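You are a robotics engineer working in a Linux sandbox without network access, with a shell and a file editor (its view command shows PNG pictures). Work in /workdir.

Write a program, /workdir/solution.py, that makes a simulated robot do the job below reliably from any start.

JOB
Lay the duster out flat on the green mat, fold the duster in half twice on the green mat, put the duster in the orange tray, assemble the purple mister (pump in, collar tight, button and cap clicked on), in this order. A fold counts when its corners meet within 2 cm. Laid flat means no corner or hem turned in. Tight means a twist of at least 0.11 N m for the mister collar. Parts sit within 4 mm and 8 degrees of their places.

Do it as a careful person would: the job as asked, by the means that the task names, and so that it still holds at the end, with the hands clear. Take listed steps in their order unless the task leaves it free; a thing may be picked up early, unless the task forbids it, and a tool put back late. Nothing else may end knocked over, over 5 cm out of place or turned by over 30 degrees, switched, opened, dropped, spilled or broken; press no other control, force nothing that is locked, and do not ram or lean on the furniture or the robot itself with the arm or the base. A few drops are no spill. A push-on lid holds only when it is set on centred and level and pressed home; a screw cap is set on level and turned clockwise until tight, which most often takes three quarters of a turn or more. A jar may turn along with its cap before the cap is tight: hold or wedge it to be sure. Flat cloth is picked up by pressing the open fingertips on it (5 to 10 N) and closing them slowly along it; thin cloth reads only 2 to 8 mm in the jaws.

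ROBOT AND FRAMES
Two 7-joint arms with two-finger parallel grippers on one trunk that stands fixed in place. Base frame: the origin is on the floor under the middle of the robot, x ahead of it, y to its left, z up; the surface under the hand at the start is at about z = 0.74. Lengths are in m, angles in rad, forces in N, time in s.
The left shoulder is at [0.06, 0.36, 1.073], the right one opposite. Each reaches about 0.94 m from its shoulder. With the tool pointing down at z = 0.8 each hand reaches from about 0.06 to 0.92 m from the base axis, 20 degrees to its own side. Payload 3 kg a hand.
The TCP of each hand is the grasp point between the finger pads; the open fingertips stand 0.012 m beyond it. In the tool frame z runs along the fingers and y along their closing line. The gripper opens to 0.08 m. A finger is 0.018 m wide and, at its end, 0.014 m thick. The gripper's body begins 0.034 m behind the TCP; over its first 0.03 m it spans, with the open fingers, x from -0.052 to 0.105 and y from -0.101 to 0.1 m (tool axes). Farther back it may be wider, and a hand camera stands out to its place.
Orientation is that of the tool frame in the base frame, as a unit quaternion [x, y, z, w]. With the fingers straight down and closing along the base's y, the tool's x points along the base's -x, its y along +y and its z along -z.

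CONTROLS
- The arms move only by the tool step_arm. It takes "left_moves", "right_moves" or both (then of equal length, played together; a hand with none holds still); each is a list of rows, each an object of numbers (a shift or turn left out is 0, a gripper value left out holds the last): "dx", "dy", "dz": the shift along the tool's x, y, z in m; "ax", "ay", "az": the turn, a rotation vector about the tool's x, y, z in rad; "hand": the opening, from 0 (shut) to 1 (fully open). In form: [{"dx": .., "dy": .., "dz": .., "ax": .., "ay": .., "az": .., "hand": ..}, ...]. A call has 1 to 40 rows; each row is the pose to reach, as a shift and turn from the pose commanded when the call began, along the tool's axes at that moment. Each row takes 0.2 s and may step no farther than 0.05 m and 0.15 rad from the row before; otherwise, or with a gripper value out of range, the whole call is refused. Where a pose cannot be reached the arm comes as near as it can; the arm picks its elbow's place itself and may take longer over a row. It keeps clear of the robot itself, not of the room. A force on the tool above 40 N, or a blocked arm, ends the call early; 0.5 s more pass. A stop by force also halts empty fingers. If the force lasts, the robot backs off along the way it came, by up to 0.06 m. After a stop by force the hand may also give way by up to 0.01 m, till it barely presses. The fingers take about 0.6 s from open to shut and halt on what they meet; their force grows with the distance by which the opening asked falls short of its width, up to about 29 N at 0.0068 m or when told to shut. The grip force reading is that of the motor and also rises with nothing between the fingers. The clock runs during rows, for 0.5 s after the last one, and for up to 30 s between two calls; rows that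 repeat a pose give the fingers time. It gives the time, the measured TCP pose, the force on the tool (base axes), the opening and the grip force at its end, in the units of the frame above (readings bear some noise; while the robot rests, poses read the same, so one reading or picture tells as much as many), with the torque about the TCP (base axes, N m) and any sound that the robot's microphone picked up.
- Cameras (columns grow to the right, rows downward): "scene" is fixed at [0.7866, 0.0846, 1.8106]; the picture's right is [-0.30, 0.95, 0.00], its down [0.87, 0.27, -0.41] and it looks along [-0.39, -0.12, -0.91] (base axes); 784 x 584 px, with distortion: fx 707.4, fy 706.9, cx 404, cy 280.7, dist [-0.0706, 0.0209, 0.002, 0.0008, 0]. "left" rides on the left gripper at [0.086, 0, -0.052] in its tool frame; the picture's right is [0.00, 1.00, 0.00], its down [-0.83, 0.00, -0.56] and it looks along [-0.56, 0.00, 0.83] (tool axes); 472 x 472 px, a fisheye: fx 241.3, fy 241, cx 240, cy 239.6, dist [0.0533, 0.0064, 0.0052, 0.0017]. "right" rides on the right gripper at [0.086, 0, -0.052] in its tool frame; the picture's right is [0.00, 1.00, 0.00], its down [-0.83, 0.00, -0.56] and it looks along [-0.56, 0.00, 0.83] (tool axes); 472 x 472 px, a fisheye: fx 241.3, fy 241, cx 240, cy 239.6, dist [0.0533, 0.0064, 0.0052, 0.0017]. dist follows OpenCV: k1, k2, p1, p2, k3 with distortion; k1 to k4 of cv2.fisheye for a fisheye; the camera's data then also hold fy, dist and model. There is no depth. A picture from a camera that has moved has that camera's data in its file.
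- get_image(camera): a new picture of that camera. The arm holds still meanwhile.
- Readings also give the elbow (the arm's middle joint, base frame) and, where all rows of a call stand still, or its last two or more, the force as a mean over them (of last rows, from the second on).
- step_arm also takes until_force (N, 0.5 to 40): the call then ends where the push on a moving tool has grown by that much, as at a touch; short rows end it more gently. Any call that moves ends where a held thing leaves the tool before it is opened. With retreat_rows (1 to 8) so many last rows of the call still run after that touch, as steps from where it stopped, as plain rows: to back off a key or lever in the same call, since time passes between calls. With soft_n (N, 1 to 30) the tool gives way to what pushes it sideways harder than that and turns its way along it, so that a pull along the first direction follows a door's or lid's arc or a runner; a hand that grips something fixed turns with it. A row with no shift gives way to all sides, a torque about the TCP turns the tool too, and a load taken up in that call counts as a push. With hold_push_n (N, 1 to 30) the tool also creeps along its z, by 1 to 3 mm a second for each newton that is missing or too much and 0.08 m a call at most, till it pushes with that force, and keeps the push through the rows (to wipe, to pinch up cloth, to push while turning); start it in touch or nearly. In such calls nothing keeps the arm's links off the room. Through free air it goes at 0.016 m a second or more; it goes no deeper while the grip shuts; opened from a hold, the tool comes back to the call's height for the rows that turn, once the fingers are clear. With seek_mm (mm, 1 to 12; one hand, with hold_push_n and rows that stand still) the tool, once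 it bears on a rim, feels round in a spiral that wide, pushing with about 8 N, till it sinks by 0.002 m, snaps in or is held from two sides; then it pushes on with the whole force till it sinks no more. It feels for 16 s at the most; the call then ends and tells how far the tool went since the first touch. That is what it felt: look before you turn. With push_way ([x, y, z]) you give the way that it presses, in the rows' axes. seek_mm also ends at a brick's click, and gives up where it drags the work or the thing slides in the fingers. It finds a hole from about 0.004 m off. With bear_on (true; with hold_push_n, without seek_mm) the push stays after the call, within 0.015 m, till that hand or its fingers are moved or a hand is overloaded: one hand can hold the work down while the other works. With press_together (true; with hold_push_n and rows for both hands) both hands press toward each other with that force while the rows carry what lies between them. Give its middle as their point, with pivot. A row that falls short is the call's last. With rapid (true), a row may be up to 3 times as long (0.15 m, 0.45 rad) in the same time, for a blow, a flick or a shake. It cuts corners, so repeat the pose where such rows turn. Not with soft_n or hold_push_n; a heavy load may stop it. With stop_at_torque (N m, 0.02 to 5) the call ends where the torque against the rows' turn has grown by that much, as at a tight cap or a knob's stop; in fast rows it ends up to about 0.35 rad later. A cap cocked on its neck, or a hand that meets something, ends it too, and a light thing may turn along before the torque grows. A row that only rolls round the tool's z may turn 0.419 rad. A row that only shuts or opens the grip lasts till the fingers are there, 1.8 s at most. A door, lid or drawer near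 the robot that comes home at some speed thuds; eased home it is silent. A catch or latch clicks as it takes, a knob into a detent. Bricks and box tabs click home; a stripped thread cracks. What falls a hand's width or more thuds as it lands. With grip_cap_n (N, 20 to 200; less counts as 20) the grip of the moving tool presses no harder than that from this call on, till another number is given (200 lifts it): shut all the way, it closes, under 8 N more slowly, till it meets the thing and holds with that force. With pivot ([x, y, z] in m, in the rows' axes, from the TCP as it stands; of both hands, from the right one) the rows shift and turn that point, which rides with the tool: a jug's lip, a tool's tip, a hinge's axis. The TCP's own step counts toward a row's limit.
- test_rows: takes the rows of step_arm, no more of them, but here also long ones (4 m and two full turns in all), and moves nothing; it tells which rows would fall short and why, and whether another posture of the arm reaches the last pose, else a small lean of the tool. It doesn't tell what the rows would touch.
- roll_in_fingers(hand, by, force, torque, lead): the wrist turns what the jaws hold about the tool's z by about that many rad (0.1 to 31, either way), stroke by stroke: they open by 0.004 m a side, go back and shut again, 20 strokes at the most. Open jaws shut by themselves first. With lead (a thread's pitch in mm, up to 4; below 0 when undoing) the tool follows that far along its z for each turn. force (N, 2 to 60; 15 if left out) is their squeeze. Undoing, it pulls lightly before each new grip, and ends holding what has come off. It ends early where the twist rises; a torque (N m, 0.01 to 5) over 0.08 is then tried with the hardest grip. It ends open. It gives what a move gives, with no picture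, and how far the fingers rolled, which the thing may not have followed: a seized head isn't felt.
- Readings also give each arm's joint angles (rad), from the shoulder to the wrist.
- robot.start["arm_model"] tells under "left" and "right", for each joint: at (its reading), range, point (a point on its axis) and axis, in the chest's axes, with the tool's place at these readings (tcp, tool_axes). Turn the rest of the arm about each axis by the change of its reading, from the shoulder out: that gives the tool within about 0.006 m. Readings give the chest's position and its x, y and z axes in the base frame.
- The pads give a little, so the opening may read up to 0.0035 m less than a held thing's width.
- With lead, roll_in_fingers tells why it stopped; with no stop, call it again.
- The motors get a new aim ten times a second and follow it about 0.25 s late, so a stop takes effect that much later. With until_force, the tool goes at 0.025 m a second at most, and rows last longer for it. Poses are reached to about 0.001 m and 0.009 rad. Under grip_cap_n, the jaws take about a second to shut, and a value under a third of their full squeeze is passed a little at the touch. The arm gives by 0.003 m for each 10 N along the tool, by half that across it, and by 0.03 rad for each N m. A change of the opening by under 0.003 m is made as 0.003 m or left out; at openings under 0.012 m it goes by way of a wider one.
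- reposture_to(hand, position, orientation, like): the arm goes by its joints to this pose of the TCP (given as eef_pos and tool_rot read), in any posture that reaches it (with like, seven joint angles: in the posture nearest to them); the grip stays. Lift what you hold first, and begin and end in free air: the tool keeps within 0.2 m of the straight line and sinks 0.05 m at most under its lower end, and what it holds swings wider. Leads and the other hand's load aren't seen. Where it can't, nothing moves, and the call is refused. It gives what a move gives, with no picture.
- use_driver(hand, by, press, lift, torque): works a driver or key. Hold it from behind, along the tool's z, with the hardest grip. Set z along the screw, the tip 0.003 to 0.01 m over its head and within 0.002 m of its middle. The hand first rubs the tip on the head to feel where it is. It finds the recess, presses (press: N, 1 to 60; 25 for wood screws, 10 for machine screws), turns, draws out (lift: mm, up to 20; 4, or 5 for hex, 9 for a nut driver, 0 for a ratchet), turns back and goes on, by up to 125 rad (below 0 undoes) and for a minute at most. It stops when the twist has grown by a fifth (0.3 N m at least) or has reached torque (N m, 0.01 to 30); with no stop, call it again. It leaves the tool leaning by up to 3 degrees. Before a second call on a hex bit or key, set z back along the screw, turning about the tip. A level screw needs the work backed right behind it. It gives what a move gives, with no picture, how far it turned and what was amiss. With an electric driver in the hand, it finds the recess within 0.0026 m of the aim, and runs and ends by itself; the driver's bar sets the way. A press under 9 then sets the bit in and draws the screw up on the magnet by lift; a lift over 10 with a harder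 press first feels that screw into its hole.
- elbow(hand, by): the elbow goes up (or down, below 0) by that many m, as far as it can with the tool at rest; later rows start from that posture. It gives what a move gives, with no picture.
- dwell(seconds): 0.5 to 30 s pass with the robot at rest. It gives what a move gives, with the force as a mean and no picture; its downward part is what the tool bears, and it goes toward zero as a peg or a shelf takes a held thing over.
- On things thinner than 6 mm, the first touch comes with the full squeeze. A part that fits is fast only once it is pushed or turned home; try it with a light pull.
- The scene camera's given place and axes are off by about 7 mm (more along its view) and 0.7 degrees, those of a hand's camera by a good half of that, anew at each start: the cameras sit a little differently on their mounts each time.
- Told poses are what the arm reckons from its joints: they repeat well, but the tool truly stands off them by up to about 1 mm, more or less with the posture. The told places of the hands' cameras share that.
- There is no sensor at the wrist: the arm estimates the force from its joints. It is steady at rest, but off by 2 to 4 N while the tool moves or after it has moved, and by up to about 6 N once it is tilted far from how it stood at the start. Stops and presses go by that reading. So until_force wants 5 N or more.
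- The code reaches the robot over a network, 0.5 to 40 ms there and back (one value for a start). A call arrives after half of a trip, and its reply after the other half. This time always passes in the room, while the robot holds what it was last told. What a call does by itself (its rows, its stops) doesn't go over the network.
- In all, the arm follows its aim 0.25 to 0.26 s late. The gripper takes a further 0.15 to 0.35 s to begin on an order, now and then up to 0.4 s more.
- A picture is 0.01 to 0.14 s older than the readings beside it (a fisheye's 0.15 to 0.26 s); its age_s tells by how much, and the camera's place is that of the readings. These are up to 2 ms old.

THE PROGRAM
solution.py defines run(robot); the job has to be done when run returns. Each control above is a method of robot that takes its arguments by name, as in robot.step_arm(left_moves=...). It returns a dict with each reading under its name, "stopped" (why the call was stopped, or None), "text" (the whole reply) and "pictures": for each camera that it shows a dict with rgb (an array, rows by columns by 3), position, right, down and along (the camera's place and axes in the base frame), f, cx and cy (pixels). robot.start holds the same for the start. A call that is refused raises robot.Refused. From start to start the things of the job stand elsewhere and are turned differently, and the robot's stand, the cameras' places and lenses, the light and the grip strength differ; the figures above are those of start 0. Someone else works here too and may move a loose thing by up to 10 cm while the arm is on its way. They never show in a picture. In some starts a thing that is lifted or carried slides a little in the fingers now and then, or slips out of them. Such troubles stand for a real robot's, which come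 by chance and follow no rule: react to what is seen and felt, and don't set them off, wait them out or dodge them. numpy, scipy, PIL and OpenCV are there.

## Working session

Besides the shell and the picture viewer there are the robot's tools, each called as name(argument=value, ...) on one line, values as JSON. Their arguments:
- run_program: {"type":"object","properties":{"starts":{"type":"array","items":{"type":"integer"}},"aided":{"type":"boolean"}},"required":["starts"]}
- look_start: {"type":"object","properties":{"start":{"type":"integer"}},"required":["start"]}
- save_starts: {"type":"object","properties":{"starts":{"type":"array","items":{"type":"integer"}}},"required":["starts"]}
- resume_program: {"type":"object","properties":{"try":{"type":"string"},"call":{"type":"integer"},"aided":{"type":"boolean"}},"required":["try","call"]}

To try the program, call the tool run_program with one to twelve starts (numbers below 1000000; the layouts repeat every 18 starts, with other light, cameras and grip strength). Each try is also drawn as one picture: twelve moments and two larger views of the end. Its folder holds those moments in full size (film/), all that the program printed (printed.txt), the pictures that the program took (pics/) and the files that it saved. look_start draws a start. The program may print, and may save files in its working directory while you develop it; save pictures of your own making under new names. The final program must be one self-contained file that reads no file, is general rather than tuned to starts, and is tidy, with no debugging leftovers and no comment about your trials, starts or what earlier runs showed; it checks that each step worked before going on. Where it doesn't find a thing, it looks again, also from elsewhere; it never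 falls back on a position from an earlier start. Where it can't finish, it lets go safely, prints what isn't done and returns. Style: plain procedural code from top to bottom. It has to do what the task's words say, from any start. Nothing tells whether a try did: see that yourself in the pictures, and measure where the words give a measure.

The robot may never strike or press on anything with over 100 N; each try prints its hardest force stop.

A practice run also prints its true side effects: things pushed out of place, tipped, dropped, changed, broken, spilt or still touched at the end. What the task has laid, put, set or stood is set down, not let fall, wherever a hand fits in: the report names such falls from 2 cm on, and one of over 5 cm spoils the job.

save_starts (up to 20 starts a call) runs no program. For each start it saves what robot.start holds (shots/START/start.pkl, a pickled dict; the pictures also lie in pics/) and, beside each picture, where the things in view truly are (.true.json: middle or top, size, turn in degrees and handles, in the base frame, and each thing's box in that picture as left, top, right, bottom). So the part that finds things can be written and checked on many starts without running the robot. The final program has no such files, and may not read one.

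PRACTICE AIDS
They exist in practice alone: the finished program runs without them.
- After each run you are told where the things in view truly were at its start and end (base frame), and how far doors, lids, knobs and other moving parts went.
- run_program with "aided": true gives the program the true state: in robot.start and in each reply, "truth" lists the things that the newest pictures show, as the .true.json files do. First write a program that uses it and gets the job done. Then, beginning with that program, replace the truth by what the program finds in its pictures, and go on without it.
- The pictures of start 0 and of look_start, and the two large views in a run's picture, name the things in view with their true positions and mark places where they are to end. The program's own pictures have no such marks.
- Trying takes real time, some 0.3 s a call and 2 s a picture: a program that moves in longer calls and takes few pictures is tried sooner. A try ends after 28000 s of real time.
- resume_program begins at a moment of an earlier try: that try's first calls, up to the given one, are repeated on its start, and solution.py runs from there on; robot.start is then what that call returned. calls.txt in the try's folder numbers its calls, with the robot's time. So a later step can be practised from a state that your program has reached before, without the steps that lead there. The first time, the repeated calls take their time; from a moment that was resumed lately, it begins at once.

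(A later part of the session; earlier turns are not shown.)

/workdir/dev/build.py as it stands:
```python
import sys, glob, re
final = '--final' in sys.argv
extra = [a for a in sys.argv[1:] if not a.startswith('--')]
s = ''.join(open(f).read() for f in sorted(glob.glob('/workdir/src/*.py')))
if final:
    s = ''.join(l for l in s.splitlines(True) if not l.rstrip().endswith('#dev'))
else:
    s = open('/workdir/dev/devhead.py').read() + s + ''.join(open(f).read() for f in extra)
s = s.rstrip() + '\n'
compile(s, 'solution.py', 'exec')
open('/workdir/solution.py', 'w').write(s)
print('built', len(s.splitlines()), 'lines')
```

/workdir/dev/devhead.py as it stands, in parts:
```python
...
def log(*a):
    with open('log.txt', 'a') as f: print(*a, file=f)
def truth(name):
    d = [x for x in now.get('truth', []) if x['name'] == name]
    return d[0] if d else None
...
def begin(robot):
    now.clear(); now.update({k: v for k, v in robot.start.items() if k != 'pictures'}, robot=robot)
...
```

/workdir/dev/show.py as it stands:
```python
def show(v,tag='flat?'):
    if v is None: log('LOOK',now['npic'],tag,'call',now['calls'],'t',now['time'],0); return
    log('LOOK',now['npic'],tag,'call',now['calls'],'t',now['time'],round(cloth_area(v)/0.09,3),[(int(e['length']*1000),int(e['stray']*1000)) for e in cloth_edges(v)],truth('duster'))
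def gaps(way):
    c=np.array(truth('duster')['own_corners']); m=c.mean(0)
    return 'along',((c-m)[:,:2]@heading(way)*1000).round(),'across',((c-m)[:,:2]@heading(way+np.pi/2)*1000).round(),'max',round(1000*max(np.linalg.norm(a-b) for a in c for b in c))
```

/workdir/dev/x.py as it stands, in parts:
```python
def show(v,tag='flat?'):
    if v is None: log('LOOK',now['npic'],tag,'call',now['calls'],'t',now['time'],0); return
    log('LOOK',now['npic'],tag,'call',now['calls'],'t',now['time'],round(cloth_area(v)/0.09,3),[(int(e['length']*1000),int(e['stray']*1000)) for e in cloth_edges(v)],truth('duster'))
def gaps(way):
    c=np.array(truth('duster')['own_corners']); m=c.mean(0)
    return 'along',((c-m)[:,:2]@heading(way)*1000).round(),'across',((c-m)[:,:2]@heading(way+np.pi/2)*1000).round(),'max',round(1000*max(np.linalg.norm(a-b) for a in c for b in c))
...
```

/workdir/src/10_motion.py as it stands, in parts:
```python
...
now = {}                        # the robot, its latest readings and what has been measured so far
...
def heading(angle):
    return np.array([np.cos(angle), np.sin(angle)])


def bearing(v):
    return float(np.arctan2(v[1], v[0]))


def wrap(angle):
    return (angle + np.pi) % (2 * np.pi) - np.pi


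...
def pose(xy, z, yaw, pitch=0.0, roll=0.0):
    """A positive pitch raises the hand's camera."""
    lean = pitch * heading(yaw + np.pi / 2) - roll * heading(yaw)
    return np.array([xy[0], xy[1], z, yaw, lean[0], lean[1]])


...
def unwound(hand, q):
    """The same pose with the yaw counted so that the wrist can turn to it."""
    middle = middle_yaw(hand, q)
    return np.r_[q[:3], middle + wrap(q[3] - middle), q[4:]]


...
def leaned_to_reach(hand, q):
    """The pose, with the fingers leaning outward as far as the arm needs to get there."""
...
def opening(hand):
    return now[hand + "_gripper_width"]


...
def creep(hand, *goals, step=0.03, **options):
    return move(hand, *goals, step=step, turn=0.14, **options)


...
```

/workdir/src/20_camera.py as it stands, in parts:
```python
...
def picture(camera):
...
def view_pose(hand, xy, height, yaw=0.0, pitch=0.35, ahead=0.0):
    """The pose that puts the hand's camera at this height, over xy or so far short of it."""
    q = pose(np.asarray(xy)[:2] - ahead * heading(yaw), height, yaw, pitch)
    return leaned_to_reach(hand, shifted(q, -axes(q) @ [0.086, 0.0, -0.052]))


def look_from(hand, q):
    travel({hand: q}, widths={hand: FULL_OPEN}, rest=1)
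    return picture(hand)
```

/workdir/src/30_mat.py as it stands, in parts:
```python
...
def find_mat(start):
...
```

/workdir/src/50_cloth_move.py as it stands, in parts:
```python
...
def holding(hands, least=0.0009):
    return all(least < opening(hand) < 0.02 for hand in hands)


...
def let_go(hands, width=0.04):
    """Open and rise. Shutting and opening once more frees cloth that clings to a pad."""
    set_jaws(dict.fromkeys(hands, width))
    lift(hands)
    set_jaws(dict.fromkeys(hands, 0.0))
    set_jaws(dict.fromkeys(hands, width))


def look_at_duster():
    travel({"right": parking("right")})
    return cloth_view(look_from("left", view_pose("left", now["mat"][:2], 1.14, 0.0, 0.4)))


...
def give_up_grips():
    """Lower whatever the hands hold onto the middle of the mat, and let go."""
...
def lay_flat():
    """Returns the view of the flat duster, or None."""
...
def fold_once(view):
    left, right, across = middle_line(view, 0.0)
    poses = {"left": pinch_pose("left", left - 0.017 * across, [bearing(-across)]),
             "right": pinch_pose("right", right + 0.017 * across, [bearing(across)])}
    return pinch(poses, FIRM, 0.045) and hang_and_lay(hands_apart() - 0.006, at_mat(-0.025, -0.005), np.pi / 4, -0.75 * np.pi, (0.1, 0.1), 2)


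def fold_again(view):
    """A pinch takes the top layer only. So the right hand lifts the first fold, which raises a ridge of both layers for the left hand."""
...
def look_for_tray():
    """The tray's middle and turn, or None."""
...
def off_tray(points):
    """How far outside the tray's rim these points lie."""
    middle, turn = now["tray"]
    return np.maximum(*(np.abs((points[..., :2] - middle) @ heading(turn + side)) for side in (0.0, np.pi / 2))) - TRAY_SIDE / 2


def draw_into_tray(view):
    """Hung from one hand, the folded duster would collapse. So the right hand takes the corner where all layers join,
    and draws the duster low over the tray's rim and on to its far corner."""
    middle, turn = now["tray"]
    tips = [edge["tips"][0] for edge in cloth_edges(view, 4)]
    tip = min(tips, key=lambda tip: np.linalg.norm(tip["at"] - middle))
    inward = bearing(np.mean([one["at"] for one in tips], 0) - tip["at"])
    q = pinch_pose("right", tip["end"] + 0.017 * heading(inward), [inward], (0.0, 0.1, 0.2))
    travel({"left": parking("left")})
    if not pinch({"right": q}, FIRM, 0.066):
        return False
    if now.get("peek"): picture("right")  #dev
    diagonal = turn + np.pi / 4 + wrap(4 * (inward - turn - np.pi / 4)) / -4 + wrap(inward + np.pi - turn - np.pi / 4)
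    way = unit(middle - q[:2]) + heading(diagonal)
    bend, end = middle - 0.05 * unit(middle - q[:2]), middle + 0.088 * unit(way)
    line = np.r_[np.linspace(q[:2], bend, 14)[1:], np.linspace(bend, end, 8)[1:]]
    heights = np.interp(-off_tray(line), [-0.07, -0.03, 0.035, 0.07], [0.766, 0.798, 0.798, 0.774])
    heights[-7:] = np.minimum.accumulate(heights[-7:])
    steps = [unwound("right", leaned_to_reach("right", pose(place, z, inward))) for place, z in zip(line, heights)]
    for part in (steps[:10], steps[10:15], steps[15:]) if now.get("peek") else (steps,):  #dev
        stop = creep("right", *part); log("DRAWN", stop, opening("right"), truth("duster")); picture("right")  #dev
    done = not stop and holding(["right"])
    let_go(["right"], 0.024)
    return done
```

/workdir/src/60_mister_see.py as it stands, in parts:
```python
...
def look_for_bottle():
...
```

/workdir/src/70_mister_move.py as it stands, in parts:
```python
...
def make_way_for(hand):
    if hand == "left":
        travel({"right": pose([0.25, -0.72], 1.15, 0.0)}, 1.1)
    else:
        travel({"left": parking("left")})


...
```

```bash
cd /workdir && cat src/70_mister_move.py; cat dev/mh.py dev/m8.py dev/e19.py
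```

```text
# ---------------------------------------------------------------- assembling the mister

# Each part's width, the stretch of its axis by which it is held, and how low along it the fingers may reach.
HOLD = {"pump": (0.013, -0.005, 0.007, -0.004), "collar": (0.032, -0.0085, 0.008, -0.012),
        "button": (0.016, -0.0075, 0.0075, -0.0115), "cap": (0.029, -0.016, 0.016, -0.016)}
RIM = {"pump": 0.03, "collar": 0.038, "button": 0.0125, "cap": 0.0335}         # so far over its seat a part is still free
TOLERANCE = {"pump": 0.002, "collar": 0.0008, "button": 0.0006, "cap": 0.0012}  # so far aside it still goes on
SEQUENCE = ("pump", "collar", "button", "cap")
PLAY = 0.012                    # how much wider than a part the jaws open
OVER_ALL = 0.935                # nothing on the board reaches this height


def into_hand(q, part):
    return np.r_[(part[:3] - q[:3]) @ axes(q), part[3:] @ axes(q)]


def out_of_hand(q, held):
    return np.r_[q[:3] + axes(q) @ held[:3], axes(q) @ held[3:]]


def upright_pitch(held):
    """The hand's pitch at which what it holds stands upright."""
    return float(np.arctan2(held[3], -held[5]))


def under(ground, name, points):
    cells = np.clip(np.round((points[..., :2] - ground["origin"]) / ground["cell"]).astype(int), 0, len(ground["floor"]) - 1)
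    return ground[name][cells[..., 0], cells[..., 1]]


def come_to_rest(shots, ground, kind, part):
    """Refit a part that stands or lies flat, with its posture and height taken as known."""
    ways = [np.sign(part[5]) * UP, unit(part[3:] * [1, 1, 0])]
    way = max(ways, key=lambda way: way @ part[3:])
    points = part_points(kind, np.r_[part[:3], way])
    drop = (points[:, 2] - under(ground, "floor", np.array([part[:3]]))).min()
    if kind.startswith("pump") or way @ part[3:] < np.cos(0.22) or abs(drop) > 0.0045:
        return part
    part = fit_part(shots, kind, np.r_[part[:3] - drop * UP, way], (0.004, 0.004, 0.0003, 0.01 if abs(way[2]) else 0.05), (2, 1.5))[0]
    return np.r_[part[:3], way if abs(way[2]) else unit(part[3:] * [1, 1, 0])]


def footprint(ground, kind, part):
    mask = np.zeros(ground["floor"].shape, np.uint8)
    for solid in SHAPE[kind]:
        cv2.fillConvexPoly(mask, cv2.convexHull(np.round(to_cells(ground, solid_points(solid, part))).astype(np.int32)), 1)
    return mask > 0


def room_around(ground, parts, wanted):
    """For each cell of the space over the table, the distance to the nearest thing other than the wanted part."""
    top, known = ground["other"].copy(), ground["known"].copy()
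    for kind, part in parts.items():
        own = footprint(ground, kind, part)
        top[grown(own, 3) | (grown(own, 7) & (top < 0.786))] = 0.0
        if kind != wanted:
            known[own] = np.maximum(known[own], part_points(kind, part)[:, 2].max())
    for blob in patches(top > 0.0, 40):
        if (top[blob] > 0.79).sum() < 300:
            top[grown(blob, 3)] = top.max()
    levels = TABLE + ground["cell"] * np.arange(92)
    room = np.stack([cv2.distanceTransform((np.maximum(top, known) < level).astype(np.uint8), cv2.DIST_L2, 5) for level in levels], -1)
    level_with = room.copy()
    for cells in range(1, 8):
        room[..., cells:] = np.minimum(room[..., cells:], np.hypot(level_with[..., :-cells], cells))
    return (np.minimum(room, 8) - 0.5) * ground["cell"]


def clearance(ground, room, places, body, fingers):
    """How far the hand keeps from the things around with its TCP at these places; below zero where it would touch the floor."""
    found = np.ones(len(places))
    for points, margin in ((fingers[::5], 0.002), (body[::9], 0.006), (fingers, 0.002), (body[body[:, 2] < 0.13], 0.006)):
        points = places[found > 0, None] + points
        cells = np.round((points - np.r_[ground["origin"], TABLE]) / ground["cell"]).astype(int)
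        distance = room[tuple(np.moveaxis(np.clip(cells, 0, np.array(room.shape) - 1), -1, 0))]
        found[found > 0] = np.minimum(found[found > 0], np.where(points[..., 2] < under(ground, "floor", points) + margin, -1.0, distance).min(-1))
    return found


def lying_pitch(held):
    """The pitch, of those possible near the table, that brings the held part nearest to lying on its side."""
    return min(np.arange(-0.42, 0.81, 0.02), key=lambda pitch: abs(np.cos(upright_pitch(held) - pitch)))


def can_lay_down(held):
    return abs(held[4]) < 0.05 and abs(np.cos(upright_pitch(held) - lying_pitch(held))) < 0.45


def pad_contact(kind, offsets, axis, beyond=0.0):
    """How much of the part's axis lies between the pads, with its middle at these places in the hand."""
    stations = np.linspace(*HOLD[kind][1:3], 25)
    line = offsets[..., None, :] + stations[:, None] * axis
    return ((np.abs(line[..., 0]) < 0.0088) & (line[..., 2] > -0.006) & (line[..., 2] < TIP + beyond)).mean(-1) * np.ptp(stations)


def ready_to_set(kind, offsets, axis, slack=0.0):
    """Whether the part can go on the bottle as it is held: well in the pads, the right way up, and with the fingers off its seat."""
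    reach = min(0.0, TIP * axis[2]) - 0.0095 * abs(axis[0]) - offsets @ axis
    fit = (reach > HOLD[kind][3] - slack) & (pad_contact(kind, offsets, axis, slack - 0.001) > 0.006 - slack)
    return fit & (np.abs(offsets[..., 1]) < 0.002) & (abs(axis[1]) < 0.05) & (axis[2] < -0.6 + 40 * slack)


def held_width(kind, held):
    return np.ptp(part_points(kind, held)[:, 1]) if abs(held[4]) > 0.05 else HOLD[kind][0]


def jaws_for(kind, held):
    return held_width(kind, held) + PLAY + 2 * abs(held[1])


def grasp_axes(kind, part):
    """The tool's axes for the ways to take a part: by its sides or, where it lies, also askew or by its ends."""
    up = part[3:]
    side = unit(np.cross(up, UP)) if abs(up[2]) < 0.9999 else np.array([0.0, 1.0, 0.0])
    closings = [turned(up * turn) @ side for turn in np.arange(0.0, 2 * np.pi, np.pi / 24)]
    closings += [turned(UP * np.pi / 12 * i) @ side for i in range(24) if i % 12 and kind != "pump" and abs(up[2]) < 0.5]
    for closing in closings:
        for tilt in np.arange(-0.8, 0.81, 0.1) if abs(closing[2]) < 0.47 else ():
            along = turned(closing * tilt) @ unit(closing * closing[2] - UP)
            yield np.c_[np.cross(closing, along), closing, along]


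def plan_grasp(ground, room, kind, part):
    """The hand and the pose to take a part best: clear of all else, well in the pads and, if that can be, ready to be set on the bottle.
    In a tight spot the hand may stand off to one side, so that one finger sweeps the part to the other."""
    plain = np.array([[x, 0.0, z] for x in np.arange(-0.01, 0.011, 0.002) for z in np.arange(-0.003, 0.02, 0.0015)])
    ways, best = [], (-9.0, None, None)
    for matrix in grasp_axes(kind, part):
        axis = part[3:] @ matrix
        held = np.r_[0.0, 0.0, 0.0, axis]
        merits = ramp(pad_contact(kind, plain, axis), 0.0, 0.012) - 40 * np.linalg.norm(np.cross(plain - [0.0, 0.0, 0.004], axis), axis=1)
        merits -= 0.3 * np.arccos(-matrix[2, 2]) + abs(np.sin(2 * np.arcsin(np.clip(axis[1], -1, 1)))) - (part[5] < -0.5 and can_lay_down(held))
        merits[pad_contact(kind, plain, axis, 0.0) < 0.004] -= 1.0
        merits[pad_contact(kind, plain, axis, 0.0035) < 0.005] = -99.0
        ready = ready_to_set(kind, plain, axis) * (2.2 - 0.6 * abs(upright_pitch(held)))
        for hand in HANDS:
            q = pose_of(hand, part[:3], matrix)
            for aside in np.linspace(-0.5, 0.5, 5) * (FULL_OPEN - jaws_for(kind, held)) if can_reach(hand, q) else ():
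                cost = 0.05 * abs(q[3] - middle_yaw(hand, q)) + (hand == "left") + (0.5 + 20 * abs(aside) if aside else -ready)
                ways.append((merits - cost, hand, q, matrix, np.r_[0.0, aside, 0.0, axis]))
    for merits, hand, q, matrix, held in sorted(ways, key=lambda way: -way[0].max()):
        tried = merits + 4.0 > best[0]
        if tried.any():
            places = part[:3] - (plain[tried] + held[:3]) @ matrix.T
            widths = np.linspace(jaws_for(kind, held * [0, 0, 0, 1, 1, 1]), jaws_for(kind, held), 3 if held[1] else 1)
            fingers = np.concatenate([finger_points(np.zeros(6), width) for width in widths]) @ DOWN
            clear = clearance(ground, room, places, BODY @ matrix.T, fingers @ matrix.T)
            fitness = merits[tried] + np.interp(clear, [0.0, 0.0009, 0.005, 0.012], [-99.0, 0.6, 3.0, 4.0])
            q = np.r_[places[np.argmax(fitness)], q[3:]]
            if fitness.max() > best[0] and all(posture(hand, np.r_[q[:2], z, q[3:]]) is not None for z in (q[2], 0.95)):
                best = (fitness.max(), hand, q)
                note = ("PLAN", kind, hand, q.round(3), "fit", round(best[0], 2), "clear", round(float(clear[np.argmax(fitness)]), 4), "held", into_hand(q, part).round(4), "ready", ready_to_set(kind, into_hand(q, part)[:3], held[3:]))  #dev
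    log(*(note if best[1] else ("PLAN", kind, None)))  #dev
    return best[1:]


def settle(hand, q):
    """Correct the hand's pose till it reads as asked."""
    for _ in range(3):
        gap = tool(hand) - q
        if np.linalg.norm(gap[:3]) > 0.0005 or np.linalg.norm(gap[4:]) > 0.008:
            creep(hand, q, rest=1)


def make_way_for(hand):
    if hand == "left":
        travel({"right": pose([0.25, -0.72], 1.15, 0.0)}, 1.1)
    else:
        travel({"left": parking("left")})


def safe_height(kind, q, held):
    """The TCP's height at which the hand and what it holds are over everything."""
    points = np.concatenate([body_points(q), finger_points(q, 0.04), part_points(kind, out_of_hand(q, held))])
    return q[2] + OVER_ALL - points[:, 2].min()


def grips(hand, kind, held):
    return HOLD[kind][0] - 0.004 - 0.007 * abs(held[4]) < opening(hand) < held_width(kind, held) + 0.003


def has_something(hand):
    return opening(hand) > 0.0015


def release(hand, kind, held):
    set_jaws({hand: max(opening(hand), held_width(kind, held) + PLAY)})
    creep(hand, shifted(tool(hand), [0, 0, 0.05]), leaned_to_reach(hand, shifted(tool(hand), [0, 0, 0.14])), step=0.04)


def hidden(ground, shot, part):
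    """Whether something known stands between the camera and the part."""
    line = part[:3] + np.linspace(0.05, 1.0, 60)[:, None] * (viewpoint(shot)[0] - part[:3])
    return (under(ground, "known", line) > line[:, 2]).any()


def pick_up(shots, ground, parts, kind):
    """Take the part, with a last look from close by. Returns the hand and where the part is in it, or None for both."""
    part = parts[kind]
    name = "pump head" if kind == "pump" and part[2] > 0.8 else kind
    room = room_around(ground, parts, kind)
    for _ in range(3):
        hand, q = plan_grasp(ground, room, kind, part)
        if hand is None:
            return None, None
        held = into_hand(q, part)
        make_way_for(hand)
        set_jaws({hand: jaws_for(kind, held)})
        if travel({hand: shifted(q, [0, 0, 0.045])}, safe_height(kind, q, np.r_[0, 0, 0, 0, 0, 1]) + 0.04, step=0.045, rest=2):
            return None, None
        shots = shots + [picture(hand)]
        seen, share = fit_part(shots[-1:], name, part, (0.003, 0.003, 0.0004, 0.03), (7, 4, 2), (2, 1.5))
        log("CLOSE", kind, "p%d" % now["npic"], ((seen - part)[:3] * 1000).round(1), round(share, 2), error_of(kind, seen), error_of(kind, part), hidden(ground, shots[-1], part))  #dev
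        if hidden(ground, shots[-1], part):
            break
        if share < 0.35 or np.linalg.norm((seen - part)[:2]) > 0.006:
            return None, None
        part = right_way_round(shots, kind, np.r_[(seen[:2] + part[:2]) / 2, part[2:]])
        if part[3:] @ seen[3:] > 0:
            break
    q[:3] = part[:3] - axes(q) @ held[:3]
    if not creep(hand, shifted(q, [0, 0, 0.03]), shifted(q, [0, 0, 0.003]), until_force=8):
        settle(hand, q)
        held[[0, 2]] = into_hand(tool(hand), part)[[0, 2]]
        set_jaws({hand: 0.0}, grip_cap_n=20)
        if grips(hand, kind, held):
            check_held(hand, kind, held, "GRIPPED")  #dev
            return hand, held
    release(hand, kind, held)
    return None, None


def carry(hand, kind, held, goal):
    """Over everything to the goal. Tells whether the part is still in the hand there."""
    here = tool(hand)
    turning = np.linalg.norm((goal - here)[4:]) > 0.3
    height = max(safe_height(kind, here, held), safe_height(kind, goal, held)) + (0.08 if turning else 0.04)
    stop = creep(hand, raised(hand, here, height), step=0.04) or travel({hand: goal}, height, step=0.04, turn=0.14, rest=1)
    return not stop and has_something(hand)


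def holding_pose(hand, held, place, pitch, yaws):
    """The pose that holds the part's middle at this place, with the yaw that the arm takes most easily."""
    poses = []
    for yaw in yaws:
        q = pose([0.0, 0.0], 0.0, yaw, pitch)
        q = unwound(hand, shifted(q, place - axes(q) @ held[:3]))
        joints = [posture(hand, shifted(q, [0, 0, up])) for up in (0.0, 0.12)] if can_reach(hand, q) else [None]
        if all(one is not None for one in joints):
            low, high = np.array(now["arm_model"][hand]["range"]).T
            poses.append((min(np.minimum(joints[0] - low, high - joints[0]).min(), 0.6) - 0.05 * abs(q[3] - tool(hand)[3]), q))
    return max(poses, key=lambda one: one[0])[1] if poses else None


def open_place():
    if "stage" in now: return now["stage"]  #dev
    return at_mat(np.clip(0.55 - now["mat"][0], -0.1, 0.1), -0.07)


def put_on_mat(hand, kind, held):
    """Set the part down in the open: upright if the hand can do that, else on its side and with its closed end to the left."""
    held = held * [1, 0, 1, 1, 1, 1]
    pitch = np.clip(upright_pitch(held), -0.42, 0.8)
    if kind == "pump" or abs(upright_pitch(held) - pitch) > 0.15:
        pitch = lying_pitch(held) if can_lay_down(held) else np.clip(np.arcsin(axes(tool(hand))[2, 0]), -0.42, 0.8)
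    pitch = 0.0 if abs(held[4]) > 0.9 else pitch
    way = np.pi / 2 - bearing(axes(pose([0, 0], 0, 0, pitch)) @ held[3:])
    for turns in ([0.0], [-0.6, 0.6], [-1.2, 1.2], [-2.0, 2.0, np.pi]):
        q = holding_pose(hand, held, np.r_[open_place(), 0.81], pitch, way + np.array(turns))
        if q is not None:
            carry(hand, kind, held, q)
            break
    q = tool(hand)
    creep(hand, shifted(q, [0, 0, MAT_TOP - 0.001 - part_points(kind, out_of_hand(q, held))[:, 2].min()]), until_force=5)
    release(hand, kind, held)


def push(hand, force, rows=6):
    """Press straight down where the hand is. Tells whether something snapped."""
    order("step_arm", **{hand + "_moves": [{}] * rows}, hold_push_n=force, push_way=(-UP @ axes(tool(hand))).tolist())
    return "snap" in now["text"]


def look_at_held(hand, kind, held):
    """A picture, and where it shows the upright part to be."""
    shot, felt = picture(hand), out_of_hand(tool(hand), held)
    part, share = fit_part([shot], kind, felt, (0.0012, 0.0012, 0.005, 0.08 if kind == "pump" else 0.02), (10, 6, 3), (2, 1.5))
    log("HELD", kind, "p%d" % now["npic"], ((into_hand(tool(hand), part) - held) * [1000, 1000, 1000, 57, 57, 57]).round(1), round(share, 2), "err felt", in_tool(hand, kind, felt), "seen", in_tool(hand, kind, part), opening(hand))  #dev
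    keep_note(kind=kind, hand=hand, held=held, bottle=now["bottle"])  #dev
    return shot, part


def feel_home(hand, kind, q):
    """Lower the part. Where it stops short of its seat, lift it a little and try the likeliest spot that is left."""
    line = np.arange(-0.007, 0.007, 0.0001)
    spots = np.stack(np.meshgrid(line, line, indexing="ij"), -1)
    spread = 0.002 + 0.0015 * np.linalg.norm(q[4:])
    chance = (1 + (spots @ heading(q[3]) / spread) ** 2 + (spots @ heading(q[3] + np.pi / 2) / 0.0008) ** 2) ** -2.5
    height = RIM[kind]
    for _ in range(32 if kind == "button" else 12):
        best = np.argmax(ndimage.gaussian_filter(chance, TOLERANCE[kind] / 0.0002))
        aim = shifted(q, spots.reshape(-1, 2)[best])
        settle(hand, shifted(aim, [0, 0, height]))
        creep(hand, shifted(aim, [0, 0, -0.005]), step=0.003, until_force=5)
        snapped = "snap" in now["text"]
        log("PECK", kind, ((aim - q)[:2] * 1000).round(1), ((tool(hand) - q)[:3] * 1000).round(1), snapped)  #dev
        if not snapped and kind != "pump" and tool(hand)[2] < q[2] + {"collar": 0.014, "button": 0.005, "cap": 0.0055}[kind]:
            snapped = push(hand, 8 if kind == "collar" else 15)
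            log("PUSHED", kind, ((tool(hand) - q)[:3] * 1000).round(1), now[hand + "_force"], snapped)  #dev
        if snapped or (kind in ("pump", "collar") and tool(hand)[2] < q[2] + 0.004):
            return True
        if not has_something(hand) or (kind == "cap" and tool(hand)[2] > q[2] + 0.025):
            break
        chance *= 1 - 0.85 * np.exp(-(np.linalg.norm(spots - (tool(hand) - q)[:2], axis=-1) / TOLERANCE[kind]) ** 4)
        height = min(RIM[kind], tool(hand)[2] - q[2] + 0.003)
        creep(hand, np.r_[tool(hand)[:2], q[2] + height, q[3:]])
    return False


def set_on(hand, kind, held):
    """Bring the part over the bottle, aim by the hand's camera, and lower it to its seat.
    Returns whether it got there, and how it is held."""
    above = 0.135 if kind == "pump" else RIM[kind] + 0.04
    yaws = np.arange(0.0, 2 * np.pi, np.pi / 8)
    for _ in range(3):
        q = holding_pose(hand, held, seat(kind)[:3], upright_pitch(held), yaws)
        if q is None or not carry(hand, kind, held, shifted(q, [0, 0, above])):
            return False, held
        first, part = look_at_held(hand, kind, held)
        seen = into_hand(tool(hand), part)
        if np.linalg.norm((seen - held)[[0, 2]]) < 0.004 and abs(upright_pitch(seen) - upright_pitch(held)) < 0.035:
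            break
        held, yaws = np.r_[seen[0], 0.0, seen[2], unit(seen[3:] * [1, 0, 1])], [q[3]]
    creep(hand, shifted(q, [0, 0, RIM[kind]]), rest=1, until_force=6)
    if not has_something(hand) or tool(hand)[2] > q[2] + RIM[kind] + 0.012:
        return False, held
    second, part = look_at_held(hand, kind, held)
    name, z = ("bottle", BOTTLE_TOP) if kind in ("pump", "collar") else ("collar on", COLLAR_TIGHT)
    target, share = fit_part([first, second], name, np.r_[now["bottle"][:2], z, UP], (0.0015, 0.0015, 0.0006, 0.003), (8, 4, 2), (2, 1.5))
    log("AIM", kind, q.round(3), ((target - now["bottle"])[:2] * 1000).round(1), round(share, 2), error_of(name, target), "survey", error_of("bottle", now["bottle"]))  #dev
    slid = part[2] - out_of_hand(tool(hand), held)[2]
    return feel_home(hand, kind, np.r_[(tool(hand)[:3] + target[:3] - part[:3])[:2], q[2] - slid * (abs(slid) > 0.003), q[3:]]), held


def press_home(kind):
    """Shut fingertips press the button or the cap down. Tells whether it snapped on."""
    top = seat(kind)[2] + SHAPE[kind][0][-1][1] + TIP
    q = holding_pose("right", np.zeros(6), np.r_[now["bottle"][:2], top], 0.0, [0.0, 0.8, 1.6])
    if travel({"right": shifted(q, [0, 0, 0.02])}, 1.0, {"right": 0.0}, rest=3):
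        return False
    creep("right", shifted(q, [0, 0, -0.002]), step=0.003, until_force=6)
    snapped = "snap" in now["text"] or push("right", 18)
    lift(["right"])
    return snapped


def tighten():
    """Screw the collar down. The hand presses the bottle into its socket, which then holds it against more than the twist that is asked for."""
    q = unwound("right", pose(now["bottle"][:2], 0.883, 0.0))
    q[3] = middle_yaw("right", q) + 2.3
    twists = []
    for stroke in range(6):
        q[2] = max(0.8775, 0.883 - 0.0022 * stroke)
        if move("right", q, rest=1) if stroke else travel({"right": q}, 0.98, {"right": 0.05}, step=0.04, rest=1):
            return False
        settle("right", q)
        set_jaws({"right": 0.0}, grip_cap_n=200)
        readings = []
        for _ in range(6):
            order("step_arm", right_moves=[{"az": 0.26 * (i + 1)} for i in range(3)], hold_push_n=8 if stroke < 2 else 24, bear_on=True)
            readings.append(now["right_torque"][2])
        twists.append(np.mean(readings))
        log("STROKE", stroke, np.round(readings, 2), round(twists[-1], 3), tool("right")[:3].round(4))  #dev
        set_jaws({"right": 0.05})
        if stroke >= 3 and twists[-1] - np.mean(twists[:2]) > 0.13:
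            break
    lift(["right"], 0.11)
    return twists[-1] - np.mean(twists[:2]) > 0.13


def board_middle():
    return now["bottle"][:2] + [-0.04, -0.075]


def find_parts(shots, centre, kinds):
    """Where these parts are, as far as they are to be seen."""
    parts = {}
    for kind in kinds:
        for name in ("pump head", "pump") if kind == "pump" else (kind,):
            part = None if kind in parts else find_part(shots, name, centre)
            if part is not None and np.linalg.norm((part - now["bottle"])[:2]) > 0.03:
                parts[kind] = part
    return parts


def try_part(shots, centre, parts, kind):
    """One try at putting the part on. Returns where to look next, and whether the part was felt to go home."""
    ground = map_surroundings(shots, centre)
    parts = {name: come_to_rest(shots, ground, name, part) for name, part in parts.items()}
    parts.update({name: seat(name) for name in SEAT if SEQUENCE.index(name) < SEQUENCE.index(kind)})
    hand, held = pick_up(shots, ground, parts, kind)
    if hand is None:
        return centre, False
    home, held = set_on(hand, kind, held) if ready_to_set(kind, held[:3], held[3:], 0.002) else (False, held)
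    if home:
        release(hand, kind, held)
        return board_middle(), True
    if has_something(hand):
        put_on_mat(hand, kind, held)
        return open_place(), False
    lost = tool(hand)[:2]
    release(hand, kind, held)
    return lost, False


def look_round(centre):
    """A survey. Near the bottle, it also tells anew where that stands."""
    make_way_for("right")
    shots = survey(centre)
    bottle = find_part(shots, "bottle", centre) if np.linalg.norm(centre - now["bottle"][:2]) < 0.15 else None
    if bottle is not None:
        now["bottle"] = np.r_[bottle[:2], BOTTLE_TOP, UP]
    return shots


def put_on(kind, shots):
    """Find the part and put it on the bottle, beginning with these pictures of the board. Returns pictures that show it there, or None."""
    centre, home, elsewhere = board_middle(), False, []
    for _ in range(12):
        seated = np.linalg.norm(centre - board_middle()) < 0.02 and on_bottle(shots, kind) is not None
        if seated and (home or kind in ("pump", "collar")):
            return shots
        parts = {} if seated else find_parts(shots, centre, SEQUENCE[SEQUENCE.index(kind):])
        if kind == "pump" and kind in parts and "holder" not in now:
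            now["holder"] = (parts[kind][:3] - 0.036 * parts[kind][3:] - now["bottle"][:3])[:2]
        if seated:
            home = press_home(kind)
        elif kind not in parts and home:
            return shots
        elif kind not in parts:
            elsewhere = elsewhere or [board_middle(), open_place(), board_middle() + [0.2, 0.0], board_middle() + [0.05, -0.2], at_mat(0.0, 0.12)]
            centre = elsewhere.pop(0)
        elif np.linalg.norm(parts[kind][:2] - centre) > 0.16:
            centre = parts[kind][:2]
        else:
            (centre, home), elsewhere = try_part(shots, centre, parts, kind), []
        shots = look_round(centre)
    return None


def assemble_mister():
    """Returns what isn't done, or None."""
    shots = look_round(board_middle())
    for kind in SEQUENCE:
        shots = put_on(kind, shots)
        if shots is None:
            return "the mister's " + kind + " is not on"
        for tries_left in (1, 0) if kind == "collar" else ():
            twisted, shots = tighten(), look_round(board_middle())
            collar = on_bottle(shots, kind)
            if twisted and collar is not None and collar[2] < COLLAR_TIGHT + 0.004:
                break
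            if not tries_left:
                return "the mister's collar is not tight"
    return None
NAME={'bottle':'mister bottle','pump':'mister pump','collar':'mister collar','button':'spray button','cap':'mister cap'}
OFF={'bottle':0.0625,'pump':0.052,'collar':-0.003,'button':0,'cap':0}
def error_of(kind,part):
    kind=kind.split()[0]; t=truth(NAME[kind])
    return None if t is None else ((part[:3]-OFF[kind]*part[3:]-t['centre'])*1000).round(1)
def check_held(hand,kind,held,tag):
    if not now.get('truth'): return
    shot=picture(hand); t=truth(NAME[kind]); b=truth('mister bottle'); p=truth('mister pump')
    part=out_of_hand(tool(hand),held); e=error_of(kind,part)
    seen,share=fit_part([shot],kind,part,(0.003,0.003,0.003,0.1),(6,3,2,1.5))
    log(tag,kind,'p%d'%now['npic'],'call',now['calls'],'err(tool)',None if e is None else (e@axes(tool(hand))).round(1),'seen',((into_hand(tool(hand),seen)-held)*[1000,1000,1000,57,57,57]).round(1),round(share,2),'true',t and (t['centre'],t['tilt']),'bottle',b and b['centre'][:2],'pump',p and p['centre'])
def in_tool(hand,kind,part):
    e=error_of(kind,part)
    return None if e is None else (e@axes(tool(hand))).round(1)
def keep_note(**k):
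    pickle.dump(k,open(f"n{now['npic']:03d}.pkl",'wb'))
def true_offset(kind):
    t=truth(NAME[kind]); b=truth('mister bottle'); p=truth('mister pump')
    if t is None or b is None: return None
    return ((np.array(t['centre'])-b['centre'])[:2]*1000).round(1), t['centre'][2], t['tilt'], 'bottle', b['centre'][:2], b['tilt'], 'pump', p and (((np.array(p['centre'])-b['centre'])[:2]*1000).round(1), p['tilt'])
def dev_stage():
    view=look_at_duster(); pts=cell_places(view)[view['mask']][::20]
    c=[at_mat(x,y) for x in np.arange(-0.15,0.16,0.03) for y in np.arange(-0.13,0.14,0.03)]
    c=[p for p in c if 0.42<p[0]<0.62 and p[1]<0.2]
    now['stage']=max(c,key=lambda p:min(np.linalg.norm(pts-p,axis=1).min(),0.11)-0.1*p[1])
    log('STAGE',now['stage'],np.linalg.norm(pts-now['stage'],axis=1).min())
def run(robot):
    begin(robot); find_mat(robot.start); dev_stage()
    make_way_for('right')
    now['tray']=look_for_tray(); now['bottle']=look_for_bottle()
    log('BOTTLE',error_of('bottle',now['bottle']))
    left=assemble_mister(); log('MISSING',left); print('missing',left)
    travel({h:parking(h) for h in HANDS},1.05)
def run(robot):
    begin(robot); restore('026_start6',5); now['bottle']=at_mat(-0.085,-0.256); now['peek']=1
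    v=look_at_duster(); show(v,'fold1')
    if not fold_again(v):
        log('MISS fold2'); give_up_grips(); show(look_at_duster()); return
    v=look_at_duster(); show(v,'fold2'); log('GAPS',*gaps(-np.pi/4))
    if not carry_to_tray(v): log('MISS carry')
    t=truth('duster tray')['top']
    p=look_from('right',view_pose('right',t,1.0,0.0,0.4,0.03)); log('TRAY',now['npic'],*gaps(0),truth('duster'))
```

```bash
cd /workdir && python3 - <<'EOF'
s=open('src/50_cloth_move.py').read()
a=s.index("    diagonal = turn + np.pi / 4 + wrap(4")
new='''    way = bearing(middle - q[:2])
    diagonal = way - wrap(4 * (way - turn - np.pi / 4)) / 4
    bend, end = middle - 0.05 * heading(way), middle + 0.088 * heading((way + 3 * diagonal) / 4)
    line = np.r_[np.linspace(q[:2], bend, 14)[1:], np.linspace(bend, end, 8)[1:]]
    heights = np.interp(-off_tray(line), [-0.07, -0.03, 0.035, 0.07], [0.766, 0.798, 0.798, 0.774])
    heights[-7:] = np.minimum.accumulate(heights[-7:])
    steps = [unwound("right", leaned_to_reach("right", pose(place, z, inward))) for place, z in zip(line, heights)]
    while now.get("peek") and len(steps) > 6:  #dev
        stop = creep("right", *steps[:7]); steps = steps[7:]; picture("right"); log("DRAWN", now["npic"], stop, opening("right"), truth("duster"))  #dev
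    done = not creep("right", *steps) and holding(["right"])
    let_go(["right"], 0.024)
    return done
'''
s=s[:a]+new
open('src/50_cloth_move.py','w').write(s)
EOF
cat > dev/e30.py <<'EOF'
def run(robot):
    begin(robot); find_mat(robot.start); now['most']=3
    make_way_for('right')
    now['tray']=look_for_tray(); now['bottle']=look_for_bottle()
    v=lay_flat()
    if v is None: log('RESULT not flat'); return
    log('RESULT flat',now['npic'],'call',now['calls'],'t',now['time'])
    if not fold_once(v):
        log('RESULT MISS fold1'); give_up_grips(); show(look_at_duster()); return
    v=look_at_duster(); show(v,'fold1'); c=np.array(truth('duster')['own_corners'])
    d=np.linalg.norm(c[:,None]-c,axis=2)+np.eye(4)
    log('RESULT fold1',now['npic'],'call',now['calls'],(d.min(1)*1000).round(),*gaps(np.pi/4))
    if not fold_again(v):
        log('RESULT MISS fold2'); give_up_grips(); show(look_at_duster()); return
    v=look_at_duster(); show(v,'fold2')
    log('RESULT fold2',now['npic'],'call',now['calls'],*gaps(bearing(now['tray'][0]-now['mat'][:2])+np.pi/4))
    now['peek']=1
    if not draw_into_tray(v): log('RESULT MISS carry')
    t=truth('duster tray')['top']
    p=look_from('right',view_pose('right',t,1.0,0.0,0.4,0.03)); log('RESULT tray',now['npic'],*gaps(0),truth('duster'))
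EOF
cat dev/show.py dev/mh.py dev/e30.py > dev/x.py; python3 dev/build.py dev/x.py
```

```text
built 1831 lines
```

run_program(starts=[0,2,4,6,7,9,11,13,14,15,16,17], aided=true)

```text
start 0: the program ran to its end; ended at 291 s after 186 calls; force stops 0; side effects: none; picture: runs/049_start0/film.png
truly, at the start (base frame, m): duster middle [0.553, 0.104, 0.759], its own corners [[0.503, 0.028, 0.744], [0.453, 0.104, 0.749], [0.626, 0.138, 0.744], [0.663, 0.053, 0.745]], 32% lying open; green mat top [0.525, 0.068, 0.743], turned 90.0 degrees; duster tray top [0.64, -0.265, 0.744], turned -94.0 degrees; mister pump middle [0.459, -0.335, 0.817], turned -90.0 degrees; mister collar middle [0.368, -0.254, 0.76], turned -96.0 degrees; spray button middle [0.353, -0.185, 0.756], turned -23.0 degrees; mister cap middle [0.404, -0.337, 0.762], turned -43.0 degrees; mister bottle middle [0.44, -0.188, 0.81], turned -90.0 degrees; turmeric pot middle [0.375, -0.425, 0.767], turned 90.0 degrees; salt pot middle [0.455, -0.425, 0.767], turned 90.0 degrees; mister board middle [0.425, -0.25, 0.786], turned -90.0 degrees; coriander pot middle [0.535, -0.425, 0.767], turned 90.0 degrees; cardamom pot middle [0.375, -0.507, 0.767], turned 90.0 degrees; pepper pot middle [0.455, -0.507, 0.767], turned 90.0 degrees; chilli pot middle [0.535, -0.507, 0.767], turned 90.0 degrees; cumin pot middle [0.615, -0.425, 0.767], turned 90.0 degrees
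truly, at the end (base frame, m): duster middle [0.546, 0.033, 0.752], its own corners [[0.672, 0.121, 0.749], [0.638, -0.07, 0.744], [0.39, -0.072, 0.748], [0.461, 0.147, 0.744]], 63% lying open; green mat top [0.525, 0.068, 0.743], turned 90.0 degrees; duster tray top [0.64, -0.265, 0.744], turned -94.0 degrees; mister pump middle [0.459, -0.335, 0.817], turned -90.0 degrees; mister collar middle [0.368, -0.254, 0.76], turned -96.0 degrees; spray button middle [0.353, -0.185, 0.756], turned -23.0 degrees; mister cap middle [0.404, -0.337, 0.762], turned -43.0 degrees; blue tape gun middle [0.518, 0.334, 0.769], turned 0.0 degrees; orange tray middle [0.64, -0.265, 0.757], turned -94.0 degrees; mister bottle middle [0.44, -0.188, 0.81], turned -90.0 degrees; brown carton right wall middle [0.485, 0.49, 0.744], turned to 2.0 degrees (shut 90.0, open 0.0); brown carton right bottom flap middle [0.4, 0.49, 0.744], turned to -0.0 degrees (shut 90.0, open 0.0); brown carton right top flap middle [0.57, 0.49, 0.744], turned to -0.0 degrees (shut 90.0, open 0.0); mister board middle [0.425, -0.25, 0.786], turned -90.0 degrees; mango pickle tub middle [0.672, 0.467, 0.774], turned -90.0 degrees; brown carton back wall middle [0.485, 0.52, 0.751], turned to 178.0 degrees (shut 90.0, open 0.0)
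truly, parts that move: brown carton back bottom flap turns from 90 (shut) to 0 (open) degrees: 0 at the start, 0 to 0 on the way, 0 at the end; brown carton right bottom flap turns from 90 (shut) to 0 (open) degrees: -0 at the start, -0 to -0 on the way, -0 at the end; brown carton back wall turns from 90 (shut) to 0 (open) degrees: 178 at the start, 178 to 178 on the way, 178 at the end; brown carton right wall turns from 90 (shut) to 0 (open) degrees: 2 at the start, 2 to 2 on the way, 2 at the end; brown carton back top flap turns from 90 (shut) to 0 (open) degrees: 0 at the start, 0 to 0 on the way, 0 at the end; brown carton right top flap turns from 90 (shut) to 0 (open) degrees: -0 at the start, -0 to -0 on the way, -0 at the end; brown carton front bottom flap turns from 90 (shut) to 0 (open) degrees: 0 at the start, 0 to 0 on the way, 0 at the end

start 2: the program ran to its end; ended at 293 s after 185 calls; force stops 0; side effects: none; picture: runs/049_start2/film.png
truly, at the start (base frame, m): duster middle [0.567, 0.147, 0.767], its own corners [[0.52, 0.11, 0.744], [0.502, 0.176, 0.754], [0.664, 0.186, 0.744], [0.619, 0.108, 0.744]], 21% lying open; green mat top [0.575, 0.118, 0.743], turned 90.0 degrees; duster tray top [0.727, -0.222, 0.744], turned -92.0 degrees; mister pump middle [0.509, -0.285, 0.817], turned -90.0 degrees; mister collar middle [0.417, -0.316, 0.757], turned -159.0 degrees; spray button middle [0.37, -0.204, 0.748], turned 92.0 degrees; mister cap middle [0.373, -0.128, 0.754], turned 116.0 degrees; salt pot middle [0.505, -0.375, 0.767], turned 90.0 degrees; turmeric pot middle [0.425, -0.375, 0.767], turned 90.0 degrees; coriander pot middle [0.585, -0.375, 0.767], turned 90.0 degrees; mister bottle middle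 [0.49, -0.138, 0.81], turned -90.0 degrees; blue tape gun middle [0.568, 0.384, 0.769], turned 0.0 degrees; pepper pot middle [0.505, -0.457, 0.767], turned 90.0 degrees; cardamom pot middle [0.425, -0.457, 0.767], turned 90.0 degrees; chilli pot middle [0.585, -0.457, 0.767], turned 90.0 degrees; mister board middle [0.475, -0.2, 0.786], turned -90.0 degrees
truly, at the end (base frame, m): duster middle [0.608, 0.062, 0.748], its own corners [[0.532, 0.201, 0.747], [0.689, -0.001, 0.75], [0.682, -0.112, 0.741], [0.425, 0.029, 0.753]], 68% lying open; green mat top [0.575, 0.118, 0.743], turned 90.0 degrees; duster tray top [0.727, -0.222, 0.744], turned -92.0 degrees; mister pump middle [0.509, -0.285, 0.817], turned -90.0 degrees; mister collar middle [0.417, -0.316, 0.757], turned -159.0 degrees; mister cap middle [0.373, -0.128, 0.754], turned 116.0 degrees; blue tape gun middle [0.568, 0.384, 0.769], turned 0.0 degrees; orange tray middle [0.727, -0.222, 0.757], turned -92.0 degrees; mister bottle middle [0.49, -0.138, 0.81], turned -90.0 degrees; brown carton right wall middle [0.535, 0.54, 0.744], turned to 2.0 degrees (shut 90.0, open 0.0); brown carton right bottom flap middle [0.45, 0.54, 0.744], turned to -0.0 degrees (shut 90.0, open 0.0); brown carton right top flap middle [0.62, 0.54, 0.744], turned to -0.0 degrees (shut 90.0, open 0.0); mister board middle [0.475, -0.2, 0.786], turned -90.0 degrees; mango pickle tub middle [0.722, 0.517, 0.774], turned -90.0 degrees; brown carton back wall middle [0.535, 0.57, 0.751], turned to 178.0 degrees (shut 90.0, open 0.0); brown carton back bottom flap middle [0.446, 0.57, 0.751], turned to 0.0 degrees (shut 90.0, open 0.0)
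truly, parts that move: brown carton back bottom flap turns from 90 (shut) to 0 (open) degrees: 0 at the start, 0 to 0 on the way, 0 at the end; brown carton right bottom flap turns from 90 (shut) to 0 (open) degrees: -0 at the start, -0 to -0 on the way, -0 at the end; brown carton back wall turns from 90 (shut) to 0 (open) degrees: 178 at the start, 178 to 178 on the way, 178 at the end; brown carton right wall turns from 90 (shut) to 0 (open) degrees: 2 at the start, 2 to 2 on the way, 2 at the end; brown carton front bottom flap turns from 90 (shut) to 0 (open) degrees: 0 at the start, 0 to 0 on the way, 0 at the end; brown carton left bottom flap turns from 90 (shut) to 0 (open) degrees: 0 at the start, 0 to 0 on the way, 0 at the end; brown carton back top flap turns from 90 (shut) to 0 (open) degrees: 0 at the start, 0 to 0 on the way, 0 at the end; brown carton right top flap turns from 90 (shut) to 0 (open) degrees: -0 at the start, -0 to -0 on the way, -0 at the end

start 4: the program ran to its end; ended at 304 s after 203 calls; force stops 9, the hardest at 40 N; side effects: none; picture: runs/049_start4/film.png
truly, at the start (base frame, m): duster middle [0.556, 0.173, 0.759], its own corners [[0.519, 0.115, 0.744], [0.468, 0.176, 0.766], [0.619, 0.248, 0.744], [0.623, 0.082, 0.744]], 27% lying open; green mat top [0.525, 0.168, 0.743], turned 90.0 degrees; duster tray top [0.637, -0.164, 0.744], turned -96.0 degrees; mister pump middle [0.459, -0.235, 0.817], turned -90.0 degrees; mister collar middle [0.393, -0.263, 0.758], turned -137.0 degrees; spray button middle [0.385, -0.188, 0.756], turned -134.0 degrees; mister cap middle [0.359, -0.114, 0.762], turned -37.0 degrees; coriander pot middle [0.535, -0.325, 0.767], turned 90.0 degrees;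 cumin pot middle [0.615, -0.325, 0.767], turned 90.0 degrees; spice spoon middle [0.686, -0.33, 0.779], turned -90.0 degrees; salt pot middle [0.455, -0.325, 0.767], turned 90.0 degrees; chilli pot middle [0.535, -0.407, 0.767], turned 90.0 degrees; spice spoon middle [0.686, -0.4, 0.779], turned -90.0 degrees; pepper pot middle [0.455, -0.407, 0.767], turned 90.0 degrees; turmeric pot middle [0.375, -0.325, 0.767], turned 90.0 degrees; spoon rest middle [0.685, -0.365, 0.753], turned -90.0 degrees
truly, at the end (base frame, m): duster middle [0.554, 0.103, 0.748], its own corners [[0.479, 0.238, 0.763], [0.373, 0.052, 0.744], [0.52, 0.0, 0.745], [0.659, 0.05, 0.753]], 63% lying open; green mat top [0.525, 0.168, 0.743], turned 90.0 degrees; duster tray top [0.637, -0.164, 0.744], turned -96.0 degrees; mister pump middle [0.459, -0.235, 0.817], turned -90.0 degrees; mister collar middle [0.393, -0.263, 0.758], turned -137.0 degrees; spray button middle [0.385, -0.188, 0.756], turned -134.0 degrees; mister cap middle [0.358, -0.118, 0.762], turned -98.0 degrees; blue tape gun middle [0.519, 0.433, 0.769], turned 0.0 degrees; orange tray middle [0.637, -0.164, 0.757], turned -96.0 degrees; mister bottle middle [0.44, -0.088, 0.81], turned -90.0 degrees; brown carton right wall middle [0.485, 0.59, 0.744], turned to 2.0 degrees (shut 90.0, open 0.0); brown carton right bottom flap middle [0.4, 0.59, 0.744], turned to -0.0 degrees (shut 90.0, open 0.0); mister board middle [0.425, -0.15, 0.786], turned -90.0 degrees; brown carton right top flap middle [0.57, 0.59, 0.744], turned to -0.0 degrees (shut 90.0, open 0.0); mango pickle tub middle [0.672, 0.567, 0.774], turned -90.0 degrees; brown carton back wall middle [0.485, 0.62, 0.751], turned to 178.0 degrees (shut 90.0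, open 0.0)
truly, parts that move: brown carton back bottom flap turns from 90 (shut) to 0 (open) degrees: 0 at the start, 0 to 0 on the way, 0 at the end; brown carton right bottom flap turns from 90 (shut) to 0 (open) degrees: -0 at the start, -0 to -0 on the way, -0 at the end; brown carton back wall turns from 90 (shut) to 0 (open) degrees: 178 at the start, 178 to 178 on the way, 178 at the end; brown carton right wall turns from 90 (shut) to 0 (open) degrees: 2 at the start, 2 to 2 on the way, 2 at the end; brown carton back top flap turns from 90 (shut) to 0 (open) degrees: 0 at the start, 0 to 0 on the way, 0 at the end; brown carton right top flap turns from 90 (shut) to 0 (open) degrees: -0 at the start, -0 to -0 on the way, -0 at the end; brown carton front bottom flap turns from 90 (shut) to 0 (open) degrees: 0 at the start, 0 to 0 on the way, 0 at the end

start 6: the program ran to its end; ended at 168 s after 122 calls; force stops 0; side effects: none; picture: runs/049_start6/film.png
truly, at the start (base frame, m): duster middle [0.496, 0.126, 0.764], its own corners [[0.473, 0.079, 0.744], [0.434, 0.136, 0.754], [0.575, 0.151, 0.744], [0.564, 0.084, 0.745]], 19% lying open; green mat top [0.475, 0.068, 0.743], turned 90.0 degrees; duster tray top [0.623, -0.262, 0.744], turned -93.0 degrees; mister pump middle [0.409, -0.335, 0.817], turned -90.0 degrees; mister collar middle [0.35, -0.326, 0.76], turned -174.0 degrees; spray button middle [0.4, -0.274, 0.756], turned 136.0 degrees; mister cap middle [0.334, -0.216, 0.762], turned 87.0 degrees; coriander pot middle [0.485, -0.425, 0.767], turned 90.0 degrees; cumin pot middle [0.565, -0.425, 0.767], turned 90.0 degrees; salt pot middle [0.405, -0.425, 0.767], turned 90.0 degrees; spice spoon middle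 [0.636, -0.43, 0.779], turned -90.0 degrees; chilli pot middle [0.485, -0.507, 0.767], turned 90.0 degrees; pepper pot middle [0.405, -0.507, 0.767], turned 90.0 degrees; spice spoon middle [0.636, -0.5, 0.779], turned -90.0 degrees; turmeric pot middle [0.325, -0.425, 0.767], turned 90.0 degrees; mister bottle middle [0.39, -0.188, 0.81], turned -90.0 degrees
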